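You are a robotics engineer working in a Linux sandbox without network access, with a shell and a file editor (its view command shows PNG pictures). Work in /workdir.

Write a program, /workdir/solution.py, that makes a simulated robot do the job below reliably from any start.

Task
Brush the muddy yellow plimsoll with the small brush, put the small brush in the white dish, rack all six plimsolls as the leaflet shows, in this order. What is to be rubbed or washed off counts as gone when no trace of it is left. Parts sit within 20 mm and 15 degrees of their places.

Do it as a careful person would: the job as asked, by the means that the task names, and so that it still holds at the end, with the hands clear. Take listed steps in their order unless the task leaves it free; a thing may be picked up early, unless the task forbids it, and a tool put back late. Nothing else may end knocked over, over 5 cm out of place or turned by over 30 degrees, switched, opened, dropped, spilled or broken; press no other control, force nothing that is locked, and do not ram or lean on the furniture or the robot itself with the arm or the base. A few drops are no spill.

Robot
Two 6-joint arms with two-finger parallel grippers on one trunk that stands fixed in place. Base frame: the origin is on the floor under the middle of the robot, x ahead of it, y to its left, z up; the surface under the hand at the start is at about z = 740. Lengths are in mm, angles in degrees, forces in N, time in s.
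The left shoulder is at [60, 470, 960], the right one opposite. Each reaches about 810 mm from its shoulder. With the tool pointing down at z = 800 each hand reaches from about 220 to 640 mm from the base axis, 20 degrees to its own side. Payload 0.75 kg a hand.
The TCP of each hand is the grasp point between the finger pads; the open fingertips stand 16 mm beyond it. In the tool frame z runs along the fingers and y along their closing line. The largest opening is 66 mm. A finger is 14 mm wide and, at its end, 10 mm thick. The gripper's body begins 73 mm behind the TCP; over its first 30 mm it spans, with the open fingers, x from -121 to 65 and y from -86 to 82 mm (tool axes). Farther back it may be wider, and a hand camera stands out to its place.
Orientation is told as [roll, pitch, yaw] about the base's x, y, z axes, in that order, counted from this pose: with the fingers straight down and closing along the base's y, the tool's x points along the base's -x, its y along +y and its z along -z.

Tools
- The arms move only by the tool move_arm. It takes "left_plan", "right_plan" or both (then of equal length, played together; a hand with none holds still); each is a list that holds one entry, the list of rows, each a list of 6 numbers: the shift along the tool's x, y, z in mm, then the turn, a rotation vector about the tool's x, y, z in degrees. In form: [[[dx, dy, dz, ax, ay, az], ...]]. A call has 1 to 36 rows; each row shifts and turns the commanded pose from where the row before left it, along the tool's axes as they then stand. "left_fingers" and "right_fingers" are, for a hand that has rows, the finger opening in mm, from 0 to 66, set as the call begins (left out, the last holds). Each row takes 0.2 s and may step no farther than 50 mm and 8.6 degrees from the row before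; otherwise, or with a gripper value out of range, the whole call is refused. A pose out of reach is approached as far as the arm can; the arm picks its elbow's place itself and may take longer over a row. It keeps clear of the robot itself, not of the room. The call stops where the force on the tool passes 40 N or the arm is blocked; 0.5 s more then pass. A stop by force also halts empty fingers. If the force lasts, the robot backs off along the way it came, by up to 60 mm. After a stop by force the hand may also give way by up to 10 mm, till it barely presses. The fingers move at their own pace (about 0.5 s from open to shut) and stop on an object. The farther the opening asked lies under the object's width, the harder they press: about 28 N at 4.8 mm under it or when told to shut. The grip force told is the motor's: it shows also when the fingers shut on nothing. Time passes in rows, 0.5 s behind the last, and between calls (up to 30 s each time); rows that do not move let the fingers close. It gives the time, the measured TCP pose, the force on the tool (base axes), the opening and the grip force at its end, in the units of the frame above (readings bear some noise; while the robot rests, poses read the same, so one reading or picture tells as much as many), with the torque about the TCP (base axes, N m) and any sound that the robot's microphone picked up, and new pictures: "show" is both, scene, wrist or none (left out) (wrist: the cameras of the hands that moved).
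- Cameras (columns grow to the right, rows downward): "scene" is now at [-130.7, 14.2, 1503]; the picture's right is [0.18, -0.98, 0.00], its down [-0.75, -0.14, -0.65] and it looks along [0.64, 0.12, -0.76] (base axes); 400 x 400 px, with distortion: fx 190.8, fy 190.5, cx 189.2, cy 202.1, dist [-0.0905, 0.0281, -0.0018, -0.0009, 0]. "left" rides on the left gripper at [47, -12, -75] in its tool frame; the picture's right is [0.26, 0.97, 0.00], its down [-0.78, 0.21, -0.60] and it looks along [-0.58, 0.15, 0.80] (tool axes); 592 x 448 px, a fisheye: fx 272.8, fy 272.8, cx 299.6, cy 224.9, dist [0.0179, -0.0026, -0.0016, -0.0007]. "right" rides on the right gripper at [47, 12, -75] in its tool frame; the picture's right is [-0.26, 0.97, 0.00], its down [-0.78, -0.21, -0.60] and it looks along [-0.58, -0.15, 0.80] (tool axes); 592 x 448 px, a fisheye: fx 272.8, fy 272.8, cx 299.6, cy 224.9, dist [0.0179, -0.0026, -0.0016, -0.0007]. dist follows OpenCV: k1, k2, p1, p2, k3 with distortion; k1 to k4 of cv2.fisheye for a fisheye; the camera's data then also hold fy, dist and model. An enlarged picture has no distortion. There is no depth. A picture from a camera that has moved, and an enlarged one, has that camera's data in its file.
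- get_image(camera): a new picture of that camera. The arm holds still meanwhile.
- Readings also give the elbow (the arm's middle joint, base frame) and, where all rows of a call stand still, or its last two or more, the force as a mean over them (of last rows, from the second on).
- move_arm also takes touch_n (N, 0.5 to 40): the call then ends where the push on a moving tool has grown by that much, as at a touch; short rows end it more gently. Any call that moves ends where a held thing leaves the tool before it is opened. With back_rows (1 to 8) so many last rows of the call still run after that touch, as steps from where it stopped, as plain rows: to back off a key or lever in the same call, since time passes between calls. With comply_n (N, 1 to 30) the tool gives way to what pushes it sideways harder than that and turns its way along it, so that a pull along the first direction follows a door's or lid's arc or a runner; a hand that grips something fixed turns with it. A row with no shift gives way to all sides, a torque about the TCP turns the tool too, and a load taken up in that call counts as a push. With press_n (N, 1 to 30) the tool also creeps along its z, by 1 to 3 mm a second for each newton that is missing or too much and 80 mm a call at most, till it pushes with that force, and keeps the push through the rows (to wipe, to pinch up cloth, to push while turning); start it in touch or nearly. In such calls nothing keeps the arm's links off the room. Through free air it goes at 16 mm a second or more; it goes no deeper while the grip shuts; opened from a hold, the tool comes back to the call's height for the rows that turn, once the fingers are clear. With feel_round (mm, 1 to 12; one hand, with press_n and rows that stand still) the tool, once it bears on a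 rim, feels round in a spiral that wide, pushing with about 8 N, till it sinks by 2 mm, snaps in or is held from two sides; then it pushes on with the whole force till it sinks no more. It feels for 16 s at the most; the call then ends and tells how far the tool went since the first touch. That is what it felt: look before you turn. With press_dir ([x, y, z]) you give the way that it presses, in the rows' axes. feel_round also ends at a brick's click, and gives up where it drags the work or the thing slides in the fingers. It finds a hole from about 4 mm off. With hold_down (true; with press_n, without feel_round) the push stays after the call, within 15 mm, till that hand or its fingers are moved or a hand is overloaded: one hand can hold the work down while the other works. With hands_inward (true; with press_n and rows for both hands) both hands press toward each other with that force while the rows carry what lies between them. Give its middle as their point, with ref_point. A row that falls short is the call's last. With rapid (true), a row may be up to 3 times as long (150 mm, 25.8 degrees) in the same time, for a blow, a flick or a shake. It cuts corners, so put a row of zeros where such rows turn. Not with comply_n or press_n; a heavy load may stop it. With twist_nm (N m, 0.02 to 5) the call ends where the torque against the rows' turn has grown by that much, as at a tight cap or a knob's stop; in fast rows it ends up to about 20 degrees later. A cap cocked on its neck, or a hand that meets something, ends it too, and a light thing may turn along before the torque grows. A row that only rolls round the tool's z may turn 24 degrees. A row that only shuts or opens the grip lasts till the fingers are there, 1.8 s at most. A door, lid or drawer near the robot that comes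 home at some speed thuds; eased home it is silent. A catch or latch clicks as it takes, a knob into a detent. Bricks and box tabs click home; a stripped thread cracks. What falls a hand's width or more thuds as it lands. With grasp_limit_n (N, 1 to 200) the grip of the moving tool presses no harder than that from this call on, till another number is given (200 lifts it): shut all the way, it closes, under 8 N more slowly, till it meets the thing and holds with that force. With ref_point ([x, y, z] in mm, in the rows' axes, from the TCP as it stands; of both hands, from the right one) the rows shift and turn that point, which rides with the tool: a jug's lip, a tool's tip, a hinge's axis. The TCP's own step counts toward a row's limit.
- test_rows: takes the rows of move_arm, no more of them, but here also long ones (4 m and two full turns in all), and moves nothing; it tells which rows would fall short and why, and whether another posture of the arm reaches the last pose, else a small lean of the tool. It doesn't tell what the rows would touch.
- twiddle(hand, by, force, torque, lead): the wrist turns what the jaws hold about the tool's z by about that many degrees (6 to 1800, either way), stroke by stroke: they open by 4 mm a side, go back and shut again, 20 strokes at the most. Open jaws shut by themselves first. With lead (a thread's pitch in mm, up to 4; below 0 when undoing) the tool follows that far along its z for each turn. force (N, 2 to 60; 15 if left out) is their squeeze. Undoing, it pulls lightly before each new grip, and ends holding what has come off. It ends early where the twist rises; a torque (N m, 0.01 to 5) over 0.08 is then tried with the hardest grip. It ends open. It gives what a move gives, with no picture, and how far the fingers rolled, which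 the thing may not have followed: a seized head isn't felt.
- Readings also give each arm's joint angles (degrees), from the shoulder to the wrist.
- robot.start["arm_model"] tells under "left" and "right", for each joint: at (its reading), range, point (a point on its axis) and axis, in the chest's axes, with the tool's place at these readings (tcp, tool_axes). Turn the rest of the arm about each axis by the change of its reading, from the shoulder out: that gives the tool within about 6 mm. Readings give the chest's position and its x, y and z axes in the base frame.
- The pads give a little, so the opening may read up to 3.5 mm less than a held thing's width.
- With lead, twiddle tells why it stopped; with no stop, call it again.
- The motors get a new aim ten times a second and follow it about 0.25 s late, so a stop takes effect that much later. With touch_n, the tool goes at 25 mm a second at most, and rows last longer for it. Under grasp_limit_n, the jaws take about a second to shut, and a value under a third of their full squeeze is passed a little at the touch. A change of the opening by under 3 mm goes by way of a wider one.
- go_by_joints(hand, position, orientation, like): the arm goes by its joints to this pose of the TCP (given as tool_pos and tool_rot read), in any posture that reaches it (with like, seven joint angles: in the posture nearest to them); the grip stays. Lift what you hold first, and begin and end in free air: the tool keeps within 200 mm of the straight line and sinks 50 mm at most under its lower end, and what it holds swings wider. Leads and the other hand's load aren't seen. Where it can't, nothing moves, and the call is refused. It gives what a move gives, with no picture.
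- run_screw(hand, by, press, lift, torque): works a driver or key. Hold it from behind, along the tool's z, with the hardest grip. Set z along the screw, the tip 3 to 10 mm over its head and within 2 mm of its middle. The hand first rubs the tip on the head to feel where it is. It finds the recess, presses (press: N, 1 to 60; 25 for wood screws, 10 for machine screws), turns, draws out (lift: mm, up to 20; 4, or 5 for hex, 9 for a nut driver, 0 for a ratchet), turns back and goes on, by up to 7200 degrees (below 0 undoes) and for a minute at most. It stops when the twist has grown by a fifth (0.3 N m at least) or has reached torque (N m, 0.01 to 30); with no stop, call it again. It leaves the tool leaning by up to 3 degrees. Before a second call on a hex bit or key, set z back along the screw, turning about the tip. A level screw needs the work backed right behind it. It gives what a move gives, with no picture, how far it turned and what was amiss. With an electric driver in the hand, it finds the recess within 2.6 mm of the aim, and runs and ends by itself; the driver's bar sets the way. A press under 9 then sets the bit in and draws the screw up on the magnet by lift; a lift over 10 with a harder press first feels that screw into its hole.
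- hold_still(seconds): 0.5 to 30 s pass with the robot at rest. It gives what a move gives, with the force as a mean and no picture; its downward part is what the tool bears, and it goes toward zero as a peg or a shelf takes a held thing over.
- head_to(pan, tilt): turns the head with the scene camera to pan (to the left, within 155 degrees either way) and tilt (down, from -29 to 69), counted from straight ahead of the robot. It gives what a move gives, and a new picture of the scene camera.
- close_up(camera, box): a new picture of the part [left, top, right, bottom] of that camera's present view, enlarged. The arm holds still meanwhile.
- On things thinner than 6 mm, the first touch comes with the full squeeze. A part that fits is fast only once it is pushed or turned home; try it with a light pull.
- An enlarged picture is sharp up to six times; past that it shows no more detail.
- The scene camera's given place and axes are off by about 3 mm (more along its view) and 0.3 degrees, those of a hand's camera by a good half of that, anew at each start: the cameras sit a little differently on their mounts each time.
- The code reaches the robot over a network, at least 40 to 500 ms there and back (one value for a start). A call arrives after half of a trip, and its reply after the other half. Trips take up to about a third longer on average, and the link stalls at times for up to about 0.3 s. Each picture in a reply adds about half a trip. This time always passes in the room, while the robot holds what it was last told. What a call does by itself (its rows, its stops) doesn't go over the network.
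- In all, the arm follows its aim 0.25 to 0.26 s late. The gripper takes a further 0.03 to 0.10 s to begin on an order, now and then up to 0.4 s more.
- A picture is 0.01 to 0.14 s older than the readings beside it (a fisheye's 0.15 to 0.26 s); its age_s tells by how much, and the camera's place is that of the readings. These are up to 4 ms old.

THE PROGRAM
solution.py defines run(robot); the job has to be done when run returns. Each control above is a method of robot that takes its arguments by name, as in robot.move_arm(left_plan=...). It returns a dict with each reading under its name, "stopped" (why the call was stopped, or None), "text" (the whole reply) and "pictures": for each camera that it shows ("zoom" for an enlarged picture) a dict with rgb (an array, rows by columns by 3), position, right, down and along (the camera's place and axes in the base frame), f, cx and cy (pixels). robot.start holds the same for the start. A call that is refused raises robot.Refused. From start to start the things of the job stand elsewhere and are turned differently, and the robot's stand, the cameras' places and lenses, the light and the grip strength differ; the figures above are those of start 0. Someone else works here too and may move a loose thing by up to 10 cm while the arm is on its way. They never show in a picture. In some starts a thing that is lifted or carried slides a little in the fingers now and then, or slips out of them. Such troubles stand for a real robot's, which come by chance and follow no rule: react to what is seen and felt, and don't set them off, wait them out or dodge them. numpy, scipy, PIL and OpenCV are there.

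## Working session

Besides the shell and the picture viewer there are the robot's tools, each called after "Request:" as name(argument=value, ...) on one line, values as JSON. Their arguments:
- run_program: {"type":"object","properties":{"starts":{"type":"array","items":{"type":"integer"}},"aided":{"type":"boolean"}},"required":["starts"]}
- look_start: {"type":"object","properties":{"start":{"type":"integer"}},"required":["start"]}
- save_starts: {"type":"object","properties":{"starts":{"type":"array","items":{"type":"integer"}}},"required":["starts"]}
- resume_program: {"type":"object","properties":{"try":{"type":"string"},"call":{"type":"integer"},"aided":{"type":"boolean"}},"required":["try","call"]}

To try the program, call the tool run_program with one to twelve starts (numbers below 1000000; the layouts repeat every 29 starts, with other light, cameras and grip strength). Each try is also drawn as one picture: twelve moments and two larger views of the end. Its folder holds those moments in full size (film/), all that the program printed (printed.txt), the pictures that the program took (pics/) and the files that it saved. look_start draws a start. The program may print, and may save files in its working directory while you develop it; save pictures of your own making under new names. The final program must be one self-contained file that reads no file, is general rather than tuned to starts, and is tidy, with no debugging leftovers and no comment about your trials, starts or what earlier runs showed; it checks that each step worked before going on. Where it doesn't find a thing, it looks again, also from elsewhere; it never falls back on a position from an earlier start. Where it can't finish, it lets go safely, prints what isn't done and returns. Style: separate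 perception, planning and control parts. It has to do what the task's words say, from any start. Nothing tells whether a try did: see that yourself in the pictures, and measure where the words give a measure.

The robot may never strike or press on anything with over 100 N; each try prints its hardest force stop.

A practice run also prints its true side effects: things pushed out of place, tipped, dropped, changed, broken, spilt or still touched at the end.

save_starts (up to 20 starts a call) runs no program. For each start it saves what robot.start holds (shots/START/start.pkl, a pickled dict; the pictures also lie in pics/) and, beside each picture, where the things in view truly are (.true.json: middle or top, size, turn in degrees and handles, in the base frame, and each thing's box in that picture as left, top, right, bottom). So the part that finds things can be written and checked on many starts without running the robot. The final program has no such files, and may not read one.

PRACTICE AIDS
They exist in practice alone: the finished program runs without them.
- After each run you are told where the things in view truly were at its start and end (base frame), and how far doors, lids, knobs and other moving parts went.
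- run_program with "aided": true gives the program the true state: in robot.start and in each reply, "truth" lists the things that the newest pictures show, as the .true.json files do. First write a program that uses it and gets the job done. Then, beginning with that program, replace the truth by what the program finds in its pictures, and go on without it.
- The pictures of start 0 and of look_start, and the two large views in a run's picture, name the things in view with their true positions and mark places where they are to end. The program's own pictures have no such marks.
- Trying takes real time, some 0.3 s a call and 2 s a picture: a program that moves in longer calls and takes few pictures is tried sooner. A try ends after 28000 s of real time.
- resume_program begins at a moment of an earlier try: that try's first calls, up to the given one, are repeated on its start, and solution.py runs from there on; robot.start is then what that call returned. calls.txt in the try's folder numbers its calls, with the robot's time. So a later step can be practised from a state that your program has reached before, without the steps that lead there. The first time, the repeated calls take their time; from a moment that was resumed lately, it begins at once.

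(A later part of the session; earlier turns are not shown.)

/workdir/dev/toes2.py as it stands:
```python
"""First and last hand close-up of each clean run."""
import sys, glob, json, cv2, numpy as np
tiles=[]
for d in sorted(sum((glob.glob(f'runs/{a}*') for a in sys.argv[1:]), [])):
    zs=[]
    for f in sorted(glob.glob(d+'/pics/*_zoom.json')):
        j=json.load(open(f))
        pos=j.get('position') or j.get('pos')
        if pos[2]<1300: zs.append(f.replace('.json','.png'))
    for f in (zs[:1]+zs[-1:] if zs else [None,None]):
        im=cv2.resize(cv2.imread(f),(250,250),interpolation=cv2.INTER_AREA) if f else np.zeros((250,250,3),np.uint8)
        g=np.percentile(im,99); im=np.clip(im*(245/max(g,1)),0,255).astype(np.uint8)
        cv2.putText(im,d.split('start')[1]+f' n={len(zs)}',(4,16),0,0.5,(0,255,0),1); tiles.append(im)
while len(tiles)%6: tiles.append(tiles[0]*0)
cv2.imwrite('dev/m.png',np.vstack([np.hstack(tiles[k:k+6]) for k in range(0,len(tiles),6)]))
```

Request:
run_program(starts=[210,211,212,213,214,234,235,236,237,238])

```text
start 210: the program ran to its end; ended at 662 s after 273 calls; force stops 0; side effects: none; picture: runs/054_start210/film.png
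truly, at the start (base frame, mm): small brush middle [513.0, -110.0, 756.0], turned -10.0 degrees; muddy yellow plimsoll middle [382.0, 115.0, 763.0], turned 158.0 degrees; dish top [466.0, -221.0, 744.0], turned -79.0 degrees; left red plimsoll middle [353.0, -109.0, 763.0], turned 4.0 degrees; right red plimsoll middle [337.0, 392.0, 763.0], turned 179.0 degrees; right yellow plimsoll middle [348.0, 269.0, 763.0], turned -168.0 degrees; left blue plimsoll middle [337.0, -1.0, 763.0], turned -171.0 degrees; right blue plimsoll middle [415.0, 522.0, 763.0], turned 14.0 degrees; white dish middle [466.0, -221.0, 748.0], turned -79.0 degrees; plimsoll leaflet middle [726.0, 105.0, 873.0], turned -85.0 degrees
truly, at the end (base frame, mm): small brush middle [466.0, -221.0, 760.0], turned -169.0 degrees; muddy yellow plimsoll middle [536.0, 236.0, 825.0], turned -1.0 degrees; dish top [466.0, -221.0, 744.0], turned -79.0 degrees; left red plimsoll middle [532.0, 401.0, 825.0], turned 0.0 degrees; right red plimsoll middle [535.0, 328.0, 825.0], turned 0.0 degrees; right yellow plimsoll middle [534.0, 163.0, 825.0], turned 0.0 degrees; left blue plimsoll middle [532.0, 71.0, 825.0], turned 0.0 degrees; right blue plimsoll middle [535.0, 1.0, 825.0], turned 0.0 degrees
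The job is done.

start 211: the program ran to its end; ended at 851 s after 333 calls; force stops 0; side effects: none; picture: runs/054_start211/film.png
truly, at the start (base frame, mm): small brush middle [554.0, -137.0, 756.0], turned 9.0 degrees; muddy yellow plimsoll middle [422.0, 4.0, 763.0], turned -165.0 degrees; dish top [622.0, -379.0, 744.0], turned -108.0 degrees; left red plimsoll middle [385.0, -263.0, 763.0], turned 15.0 degrees; right red plimsoll middle [400.0, 260.0, 763.0], turned 165.0 degrees; right yellow plimsoll middle [414.0, 119.0, 763.0], turned 178.0 degrees; left blue plimsoll middle [402.0, -139.0, 763.0], turned 170.0 degrees; right blue plimsoll middle [427.0, 431.0, 763.0], turned -5.0 degrees
truly, at the end (base frame, mm): small brush middle [622.0, -379.0, 760.0], turned -18.0 degrees; muddy yellow plimsoll middle [584.0, 84.0, 825.0], turned -1.0 degrees; dish top [622.0, -379.0, 744.0], turned -108.0 degrees; left red plimsoll middle [584.0, 251.0, 825.0], turned -1.0 degrees; right red plimsoll middle [588.0, 180.0, 825.0], turned 0.0 degrees; right yellow plimsoll middle [585.0, 12.0, 825.0], turned 0.0 degrees; left blue plimsoll middle [582.0, -81.0, 825.0], turned 0.0 degrees; right blue plimsoll middle [583.0, -152.0, 825.0], turned 1.0 degrees
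trouble: not where it was: the right blue plimsoll
The job is done.

start 212: the program ran to its end; ended at 491 s after 200 calls; force stops 0; side effects: none; picture: runs/054_start212/film.png
truly, at the start (base frame, mm): small brush middle [601.0, -115.0, 756.0], turned 6.0 degrees; muddy yellow plimsoll middle [369.0, 118.0, 763.0], turned 175.0 degrees; dish top [546.0, -262.0, 744.0], turned -56.0 degrees; left red plimsoll middle [335.0, -105.0, 763.0], turned 6.0 degrees; right red plimsoll middle [338.0, 369.0, 763.0], turned -172.0 degrees; right yellow plimsoll middle [359.0, 255.0, 763.0], turned -156.0 degrees; left blue plimsoll middle [329.0, 4.0, 763.0], turned 168.0 degrees; right blue plimsoll middle [346.0, 560.0, 763.0], turned -40.0 degrees; white dish middle [546.0, -262.0, 748.0], turned -56.0 degrees
truly, at the end (base frame, mm): small brush middle [545.0, -262.0, 760.0], turned 33.0 degrees; muddy yellow plimsoll middle [534.0, 237.0, 825.0], turned 0.0 degrees; dish top [546.0, -262.0, 744.0], turned -56.0 degrees; left red plimsoll middle [532.0, 402.0, 825.0], turned 0.0 degrees; right red plimsoll middle [535.0, 329.0, 825.0], turned 0.0 degrees; right yellow plimsoll middle [533.0, 164.0, 825.0], turned 0.0 degrees; left blue plimsoll middle [533.0, 73.0, 825.0], turned 0.0 degrees; right blue plimsoll middle [530.0, -4.0, 825.0], turned -3.0 degrees
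trouble: the left red plimsoll lies otherwise than was thought
The job is done.

start 213: the program ran to its end; ended at 896 s after 362 calls; force stops 0; side effects: none; picture: runs/054_start213/film.png
truly, at the start (base frame, mm): small brush middle [613.0, -133.0, 756.0], turned -24.0 degrees; muddy yellow plimsoll middle [369.0, 136.0, 763.0], turned -170.0 degrees; dish top [453.0, -239.0, 744.0], turned -62.0 degrees; left red plimsoll middle [328.0, -97.0, 763.0], turned 10.0 degrees; right red plimsoll middle [374.0, 386.0, 763.0], turned -157.0 degrees; right yellow plimsoll middle [352.0, 258.0, 763.0], turned -168.0 degrees; left blue plimsoll middle [338.0, 2.0, 763.0], turned 168.0 degrees; right blue plimsoll middle [453.0, 551.0, 763.0], turned -27.0 degrees; white dish middle [453.0, -239.0, 748.0], turned -62.0 degrees; plimsoll leaflet middle [757.0, 169.0, 873.0], turned -74.0 degrees
truly, at the end (base frame, mm): small brush middle [449.0, -239.0, 760.0], turned 30.0 degrees; muddy yellow plimsoll middle [535.0, 239.0, 825.0], turned 0.0 degrees; dish top [453.0, -239.0, 744.0], turned -62.0 degrees; left red plimsoll middle [532.0, 401.0, 825.0], turned -1.0 degrees; right red plimsoll middle [533.0, 328.0, 825.0], turned 0.0 degrees; right yellow plimsoll middle [529.0, 165.0, 825.0], turned 0.0 degrees; left blue plimsoll middle [534.0, 74.0, 825.0], turned 0.0 degrees; right blue plimsoll middle [532.0, 0.0, 825.0], turned 0.0 degrees
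trouble: the brush has tipped over
trouble: the left hand is held up 14 mm short of its aim
trouble: the left hand can't reach that far
The job is done.

start 214: the program ran to its end; ended at 720 s after 278 calls; force stops 0; side effects: none; picture: runs/054_start214/film.png
truly, at the start (base frame, mm): small brush middle [571.0, -155.0, 756.0], turned -11.0 degrees; muddy yellow plimsoll middle [311.0, 79.0, 763.0], turned -179.0 degrees; dish top [496.0, -288.0, 744.0], turned -114.0 degrees; left red plimsoll middle [297.0, -205.0, 763.0], turned 3.0 degrees; right red plimsoll middle [285.0, 355.0, 763.0], turned -167.0 degrees; right yellow plimsoll middle [313.0, 198.0, 763.0], turned -161.0 degrees; left blue plimsoll middle [293.0, -37.0, 763.0], turned 179.0 degrees; right blue plimsoll middle [406.0, 460.0, 763.0], turned -15.0 degrees; plimsoll leaflet middle [650.0, 179.0, 873.0], turned -84.0 degrees; white dish middle [496.0, -288.0, 748.0], turned -114.0 degrees
truly, at the end (base frame, mm): small brush middle [497.0, -289.0, 760.0], turned 154.0 degrees; muddy yellow plimsoll middle [483.0, 187.0, 825.0], turned 0.0 degrees; dish top [496.0, -288.0, 744.0], turned -114.0 degrees; left red plimsoll middle [483.0, 350.0, 825.0], turned -2.0 degrees; right red plimsoll middle [486.0, 279.0, 825.0], turned 0.0 degrees; right yellow plimsoll middle [482.0, 114.0, 825.0], turned 0.0 degrees; left blue plimsoll middle [483.0, 22.0, 825.0], turned 1.0 degrees; right blue plimsoll middle [484.0, -53.0, 825.0], turned 1.0 degrees
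trouble: the left arm stopped: stopped in row 12 (left hand): the held thing left the tool; the commanded pose is now the measured one
the left yellow plimsoll has slipped out of the left hand
The job is done.

start 234: the program ran to its end; ended at 638 s after 264 calls; force stops 0; side effects: none; picture: runs/054_start234/film.png
truly, at the start (base frame, mm): small brush middle [503.0, -131.0, 756.0], turned 0.0 degrees; muddy yellow plimsoll middle [348.0, 166.0, 763.0], turned 173.0 degrees; dish top [427.0, -253.0, 744.0], turned -90.0 degrees; left red plimsoll middle [342.0, -143.0, 763.0], turned -10.0 degrees; right red plimsoll middle [360.0, 397.0, 763.0], turned 179.0 degrees; right yellow plimsoll middle [360.0, 252.0, 763.0], turned 178.0 degrees; left blue plimsoll middle [337.0, 22.0, 763.0], turned 174.0 degrees; right blue plimsoll middle [437.0, 589.0, 763.0], turned 24.0 degrees; white dish middle [427.0, -253.0, 748.0], turned -90.0 degrees; plimsoll leaflet middle [777.0, 172.0, 873.0], turned -99.0 degrees
truly, at the end (base frame, mm): small brush middle [429.0, -253.0, 760.0], turned -180.0 degrees; muddy yellow plimsoll middle [534.0, 237.0, 825.0], turned 0.0 degrees; dish top [427.0, -253.0, 744.0], turned -89.0 degrees; left red plimsoll middle [534.0, 401.0, 825.0], turned 0.0 degrees; right red plimsoll middle [535.0, 329.0, 825.0], turned 0.0 degrees; right yellow plimsoll middle [533.0, 162.0, 825.0], turned 0.0 degrees; left blue plimsoll middle [533.0, 72.0, 825.0], turned 0.0 degrees; right blue plimsoll middle [533.0, -1.0, 825.0], turned 0.0 degrees
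The job is done.

start 235: the program ran to its end; ended at 873 s after 358 calls; force stops 0; side effects: none; picture: runs/054_start235/film.png
truly, at the start (base frame, mm): small brush middle [483.0, 56.0, 756.0], turned 13.0 degrees; muddy yellow plimsoll middle [305.0, 187.0, 763.0], turned -178.0 degrees; dish top [535.0, -214.0, 744.0], turned -93.0 degrees; left red plimsoll middle [300.0, -115.0, 763.0], turned 8.0 degrees; right red plimsoll middle [299.0, 451.0, 763.0], turned 165.0 degrees; right yellow plimsoll middle [277.0, 281.0, 763.0], turned -171.0 degrees; left blue plimsoll middle [307.0, 31.0, 763.0], turned -170.0 degrees; right blue plimsoll middle [319.0, 598.0, 763.0], turned 12.0 degrees; white dish middle [535.0, -214.0, 748.0], turned -93.0 degrees
truly, at the end (base frame, mm): small brush middle [534.0, -214.0, 760.0], turned -3.0 degrees; muddy yellow plimsoll middle [485.0, 287.0, 825.0], turned -1.0 degrees; dish top [535.0, -214.0, 744.0], turned -93.0 degrees; left red plimsoll middle [483.0, 449.0, 825.0], turned 0.0 degrees; right red plimsoll middle [485.0, 380.0, 825.0], turned 0.0 degrees; right yellow plimsoll middle [484.0, 216.0, 825.0], turned 3.0 degrees; left blue plimsoll middle [486.0, 122.0, 825.0], turned -1.0 degrees; right blue plimsoll middle [483.0, 49.0, 825.0], turned 0.0 degrees
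trouble: the left arm stopped: stopped in row 10 (left hand): the held thing left the tool; the commanded pose is now the measured one
the right red plimsoll has slipped out of the left hand
trouble: the left arm stopped: stopped in row 11 (left hand): the held thing left the tool; the commanded pose is now the measured one
the left yellow plimsoll has slipped out of the left hand
The job is done.

start 236: the program ran to its end; ended at 545 s after 226 calls; force stops 0; side effects: none; picture: runs/054_start236/film.png
truly, at the start (base frame, mm): small brush middle [484.0, -105.0, 756.0], turned -25.0 degrees; muddy yellow plimsoll middle [345.0, 183.0, 763.0], turned 177.0 degrees; dish top [570.0, -251.0, 744.0], turned -109.0 degrees; left red plimsoll middle [334.0, -66.0, 763.0], turned 0.0 degrees; right red plimsoll middle [364.0, 389.0, 763.0], turned 162.0 degrees; right yellow plimsoll middle [338.0, 263.0, 763.0], turned -178.0 degrees; left blue plimsoll middle [327.0, 63.0, 763.0], turned 172.0 degrees; right blue plimsoll middle [391.0, 551.0, 763.0], turned -37.0 degrees; white dish middle [570.0, -251.0, 748.0], turned -109.0 degrees
truly, at the end (base frame, mm): small brush middle [569.0, -251.0, 760.0], turned 160.0 degrees; muddy yellow plimsoll middle [532.0, 236.0, 825.0], turned 0.0 degrees; dish top [570.0, -251.0, 744.0], turned -109.0 degrees; left red plimsoll middle [532.0, 402.0, 825.0], turned 0.0 degrees; right red plimsoll middle [534.0, 326.0, 825.0], turned 0.0 degrees; right yellow plimsoll middle [533.0, 164.0, 825.0], turned 0.0 degrees; left blue plimsoll middle [530.0, 71.0, 825.0], turned 0.0 degrees; right blue plimsoll middle [531.0, -4.0, 825.0], turned -1.0 degrees
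The job is done.

start 237: the program ran to its end; ended at 1256 s after 461 calls; force stops 0; side effects: none; picture: runs/054_start237/film.png
truly, at the start (base frame, mm): small brush middle [487.0, -112.0, 756.0], turned -8.0 degrees; muddy yellow plimsoll middle [376.0, 149.0, 763.0], turned 178.0 degrees; dish top [574.0, -268.0, 744.0], turned -69.0 degrees; left red plimsoll middle [336.0, -80.0, 763.0], turned 13.0 degrees; right red plimsoll middle [367.0, 401.0, 763.0], turned -176.0 degrees; right yellow plimsoll middle [493.0, 248.0, 763.0], turned 173.0 degrees; left blue plimsoll middle [368.0, 40.0, 763.0], turned 167.0 degrees; right blue plimsoll middle [401.0, 539.0, 763.0], turned 22.0 degrees; white dish middle [574.0, -268.0, 748.0], turned -69.0 degrees
truly, at the end (base frame, mm): small brush middle [575.0, -269.0, 760.0], turned 20.0 degrees; muddy yellow plimsoll middle [534.0, 235.0, 825.0], turned -1.0 degrees; dish top [574.0, -268.0, 744.0], turned -69.0 degrees; left red plimsoll middle [533.0, 402.0, 825.0], turned 0.0 degrees; right red plimsoll middle [535.0, 328.0, 825.0], turned 0.0 degrees; right yellow plimsoll middle [534.0, 165.0, 825.0], turned 0.0 degrees; left blue plimsoll middle [534.0, 70.0, 825.0], turned 0.0 degrees; right blue plimsoll middle [533.0, -1.0, 825.0], turned 1.0 degrees
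trouble: not where it was: the left yellow plimsoll
The job is done.

start 238: the program ran to its end; ended at 574 s after 248 calls; force stops 0; side effects: none; picture: runs/054_start238/film.png
truly, at the start (base frame, mm): small brush middle [540.0, -41.0, 756.0], turned -10.0 degrees; muddy yellow plimsoll middle [313.0, 158.0, 763.0], turned 174.0 degrees; dish top [453.0, -207.0, 744.0], turned -84.0 degrees; left red plimsoll middle [299.0, -55.0, 763.0], turned 2.0 degrees; right red plimsoll middle [309.0, 436.0, 763.0], turned 164.0 degrees; right yellow plimsoll middle [312.0, 323.0, 763.0], turned -165.0 degrees; left blue plimsoll middle [287.0, 47.0, 763.0], turned 172.0 degrees; right blue plimsoll middle [359.0, 606.0, 763.0], turned 27.0 degrees; white dish middle [453.0, -207.0, 748.0], turned -84.0 degrees
truly, at the end (base frame, mm): small brush middle [454.0, -207.0, 760.0], turned 7.0 degrees; muddy yellow plimsoll middle [483.0, 287.0, 825.0], turned -1.0 degrees; dish top [453.0, -207.0, 744.0], turned -84.0 degrees; left red plimsoll middle [482.0, 452.0, 825.0], turned -1.0 degrees; right red plimsoll middle [486.0, 381.0, 825.0], turned 0.0 degrees; right yellow plimsoll middle [481.0, 215.0, 825.0], turned 0.0 degrees; left blue plimsoll middle [485.0, 123.0, 825.0], turned 0.0 degrees; right blue plimsoll middle [484.0, 49.0, 825.0], turned 0.0 degrees
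The job is done.
```

```bash
cd /workdir; R=$(ls runs | tail -1 | cut -c1-3); echo $R; rm -f dev/m.png; python3 dev/toes2.py $R && ls -l dev/m.png
```

```text
054
-rw-r--r-- 1 agent agent 1822187 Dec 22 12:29 dev/m.png
```

View /workdir/dev/m.png

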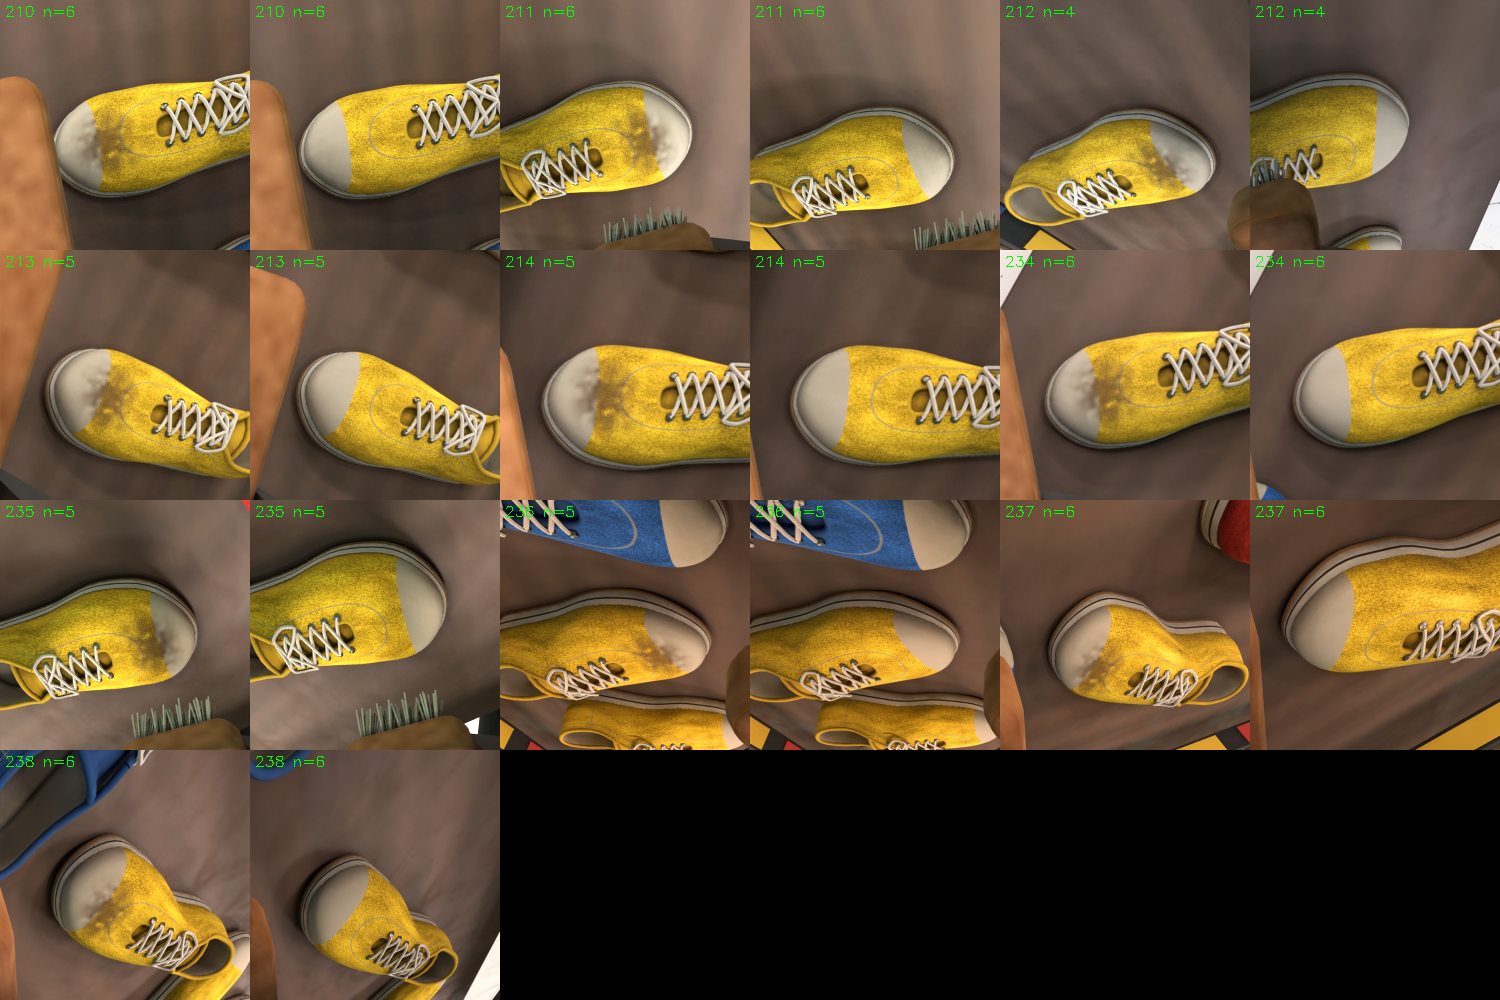

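```bash
cd /workdir; cmp solution.py runs/054_start238/solution.py && cmp solution.py runs/051_start181/solution.py && echo "same file in all tries"; F=$(ls runs/05[1-4]_*/printed.txt); echo tries $(echo $F | wc -w) done $(grep -l "The job is done" $F | wc -l); for k in "has slipped out" "has slid" "made out" "tipped over" "held up" "reach that far" "not where it was\|lies otherwise" "be lifted"; do echo "$k: $(cat $F | grep -c "$k") times in $(grep -l "$k" $F | wc -l) tries; last ten: $(cat runs/054_*/printed.txt | grep -c "$k")"; done; grep -n "^import\|^from" solution.py; grep -nE "open\(|pickle|imread|imwrite|truth|np\.load|np\.save|TODO|debug" solution.py; grep -n "print(" solution.py; head -12 solution.py
```

```text
same file in all tries
tries 39 done 39
has slipped out: 17 times in 13 tries; last ten: 3
has slid: 2 times in 1 tries; last ten: 0
made out: 2 times in 2 tries; last ten: 0
tipped over: 1 times in 1 tries; last ten: 1
held up: 3 times in 2 tries; last ten: 1
reach that far: 7 times in 6 tries; last ten: 1
not where it was\|lies otherwise: 12 times in 10 tries; last ten: 3
be lifted: 1 times in 1 tries; last ten: 0
11:import heapq
12:import itertools
13:from contextlib import contextmanager
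14:from dataclasses import dataclass, replace
15:from functools import partial, reduce
17:import cv2
18:import numpy as np
19:from numpy.lib.stride_tricks import sliding_window_view
20:from scipy import ndimage
21:from scipy.interpolate import PchipInterpolator, griddata
22:from scipy.spatial import ConvexHull
23:from scipy.spatial.transform import Rotation
2415:            print(f"the {name} has slipped out of the {hand} hand")
2462:                print("trouble:", trouble)
2664:            print("Not done:", "; ".join(title for title, _ in steps[done:]))
2666:    print("The job is done.")
"""Brush the muddy plimsoll, put the brush in the dish, rack the six plimsolls.

The file has five parts:
  geometry    frames, the arm's kinematics and the shapes of the things
  perception  fits those shapes to pictures, and calibrates the arms by doing so
  planning    chooses grasps, stopping places, paths and brush strokes
  control     moves the arms and checks each step
  the job     the steps of the task, in their order
Lengths are in mm, angles in degrees; a pose is a 4 x 4 matrix.
"""
import heapq
import itertools
```

View /workdir/runs/054_start213/film.png

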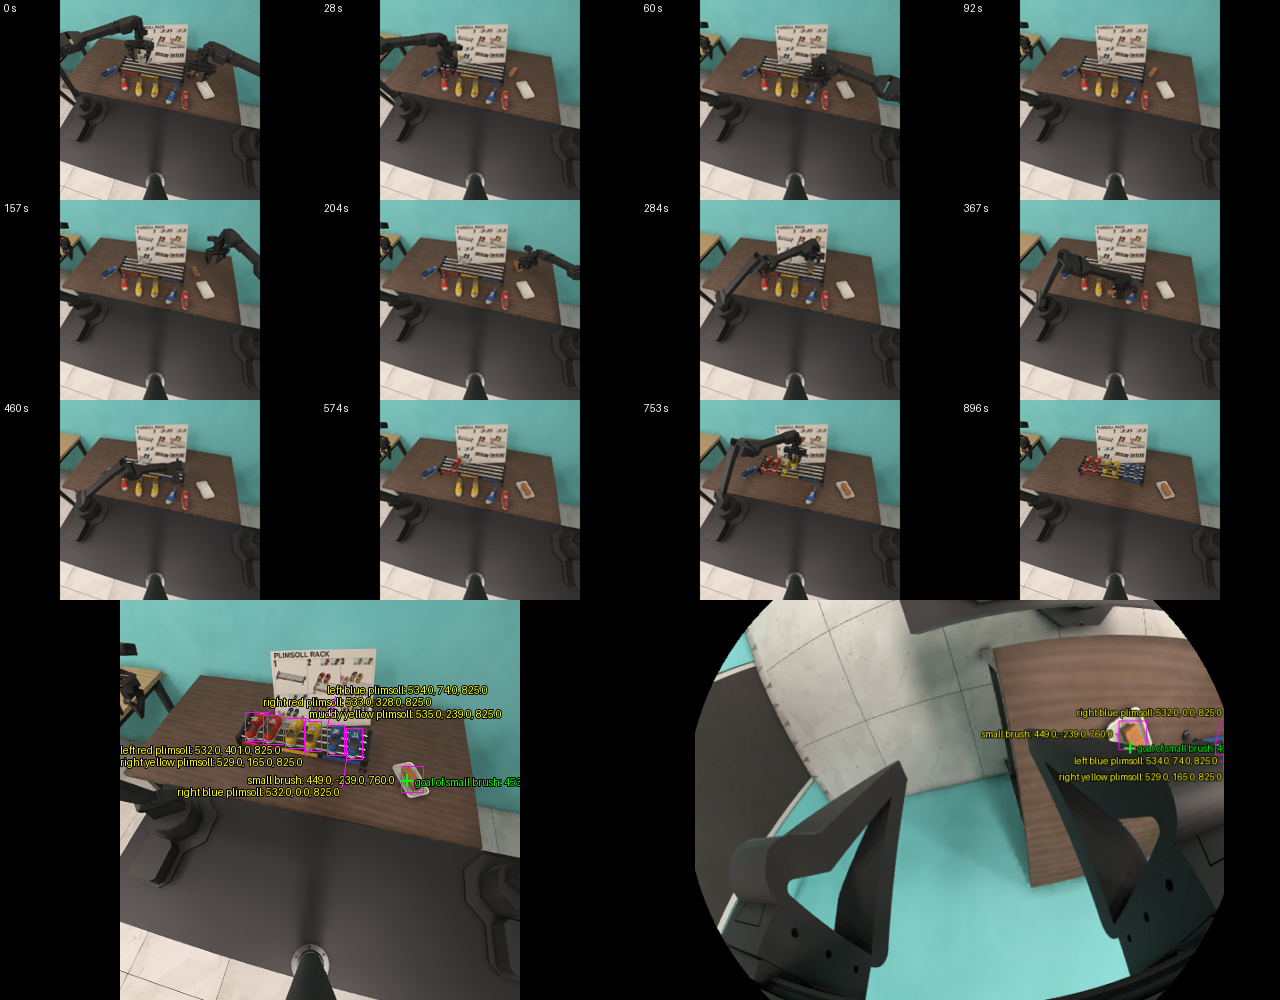

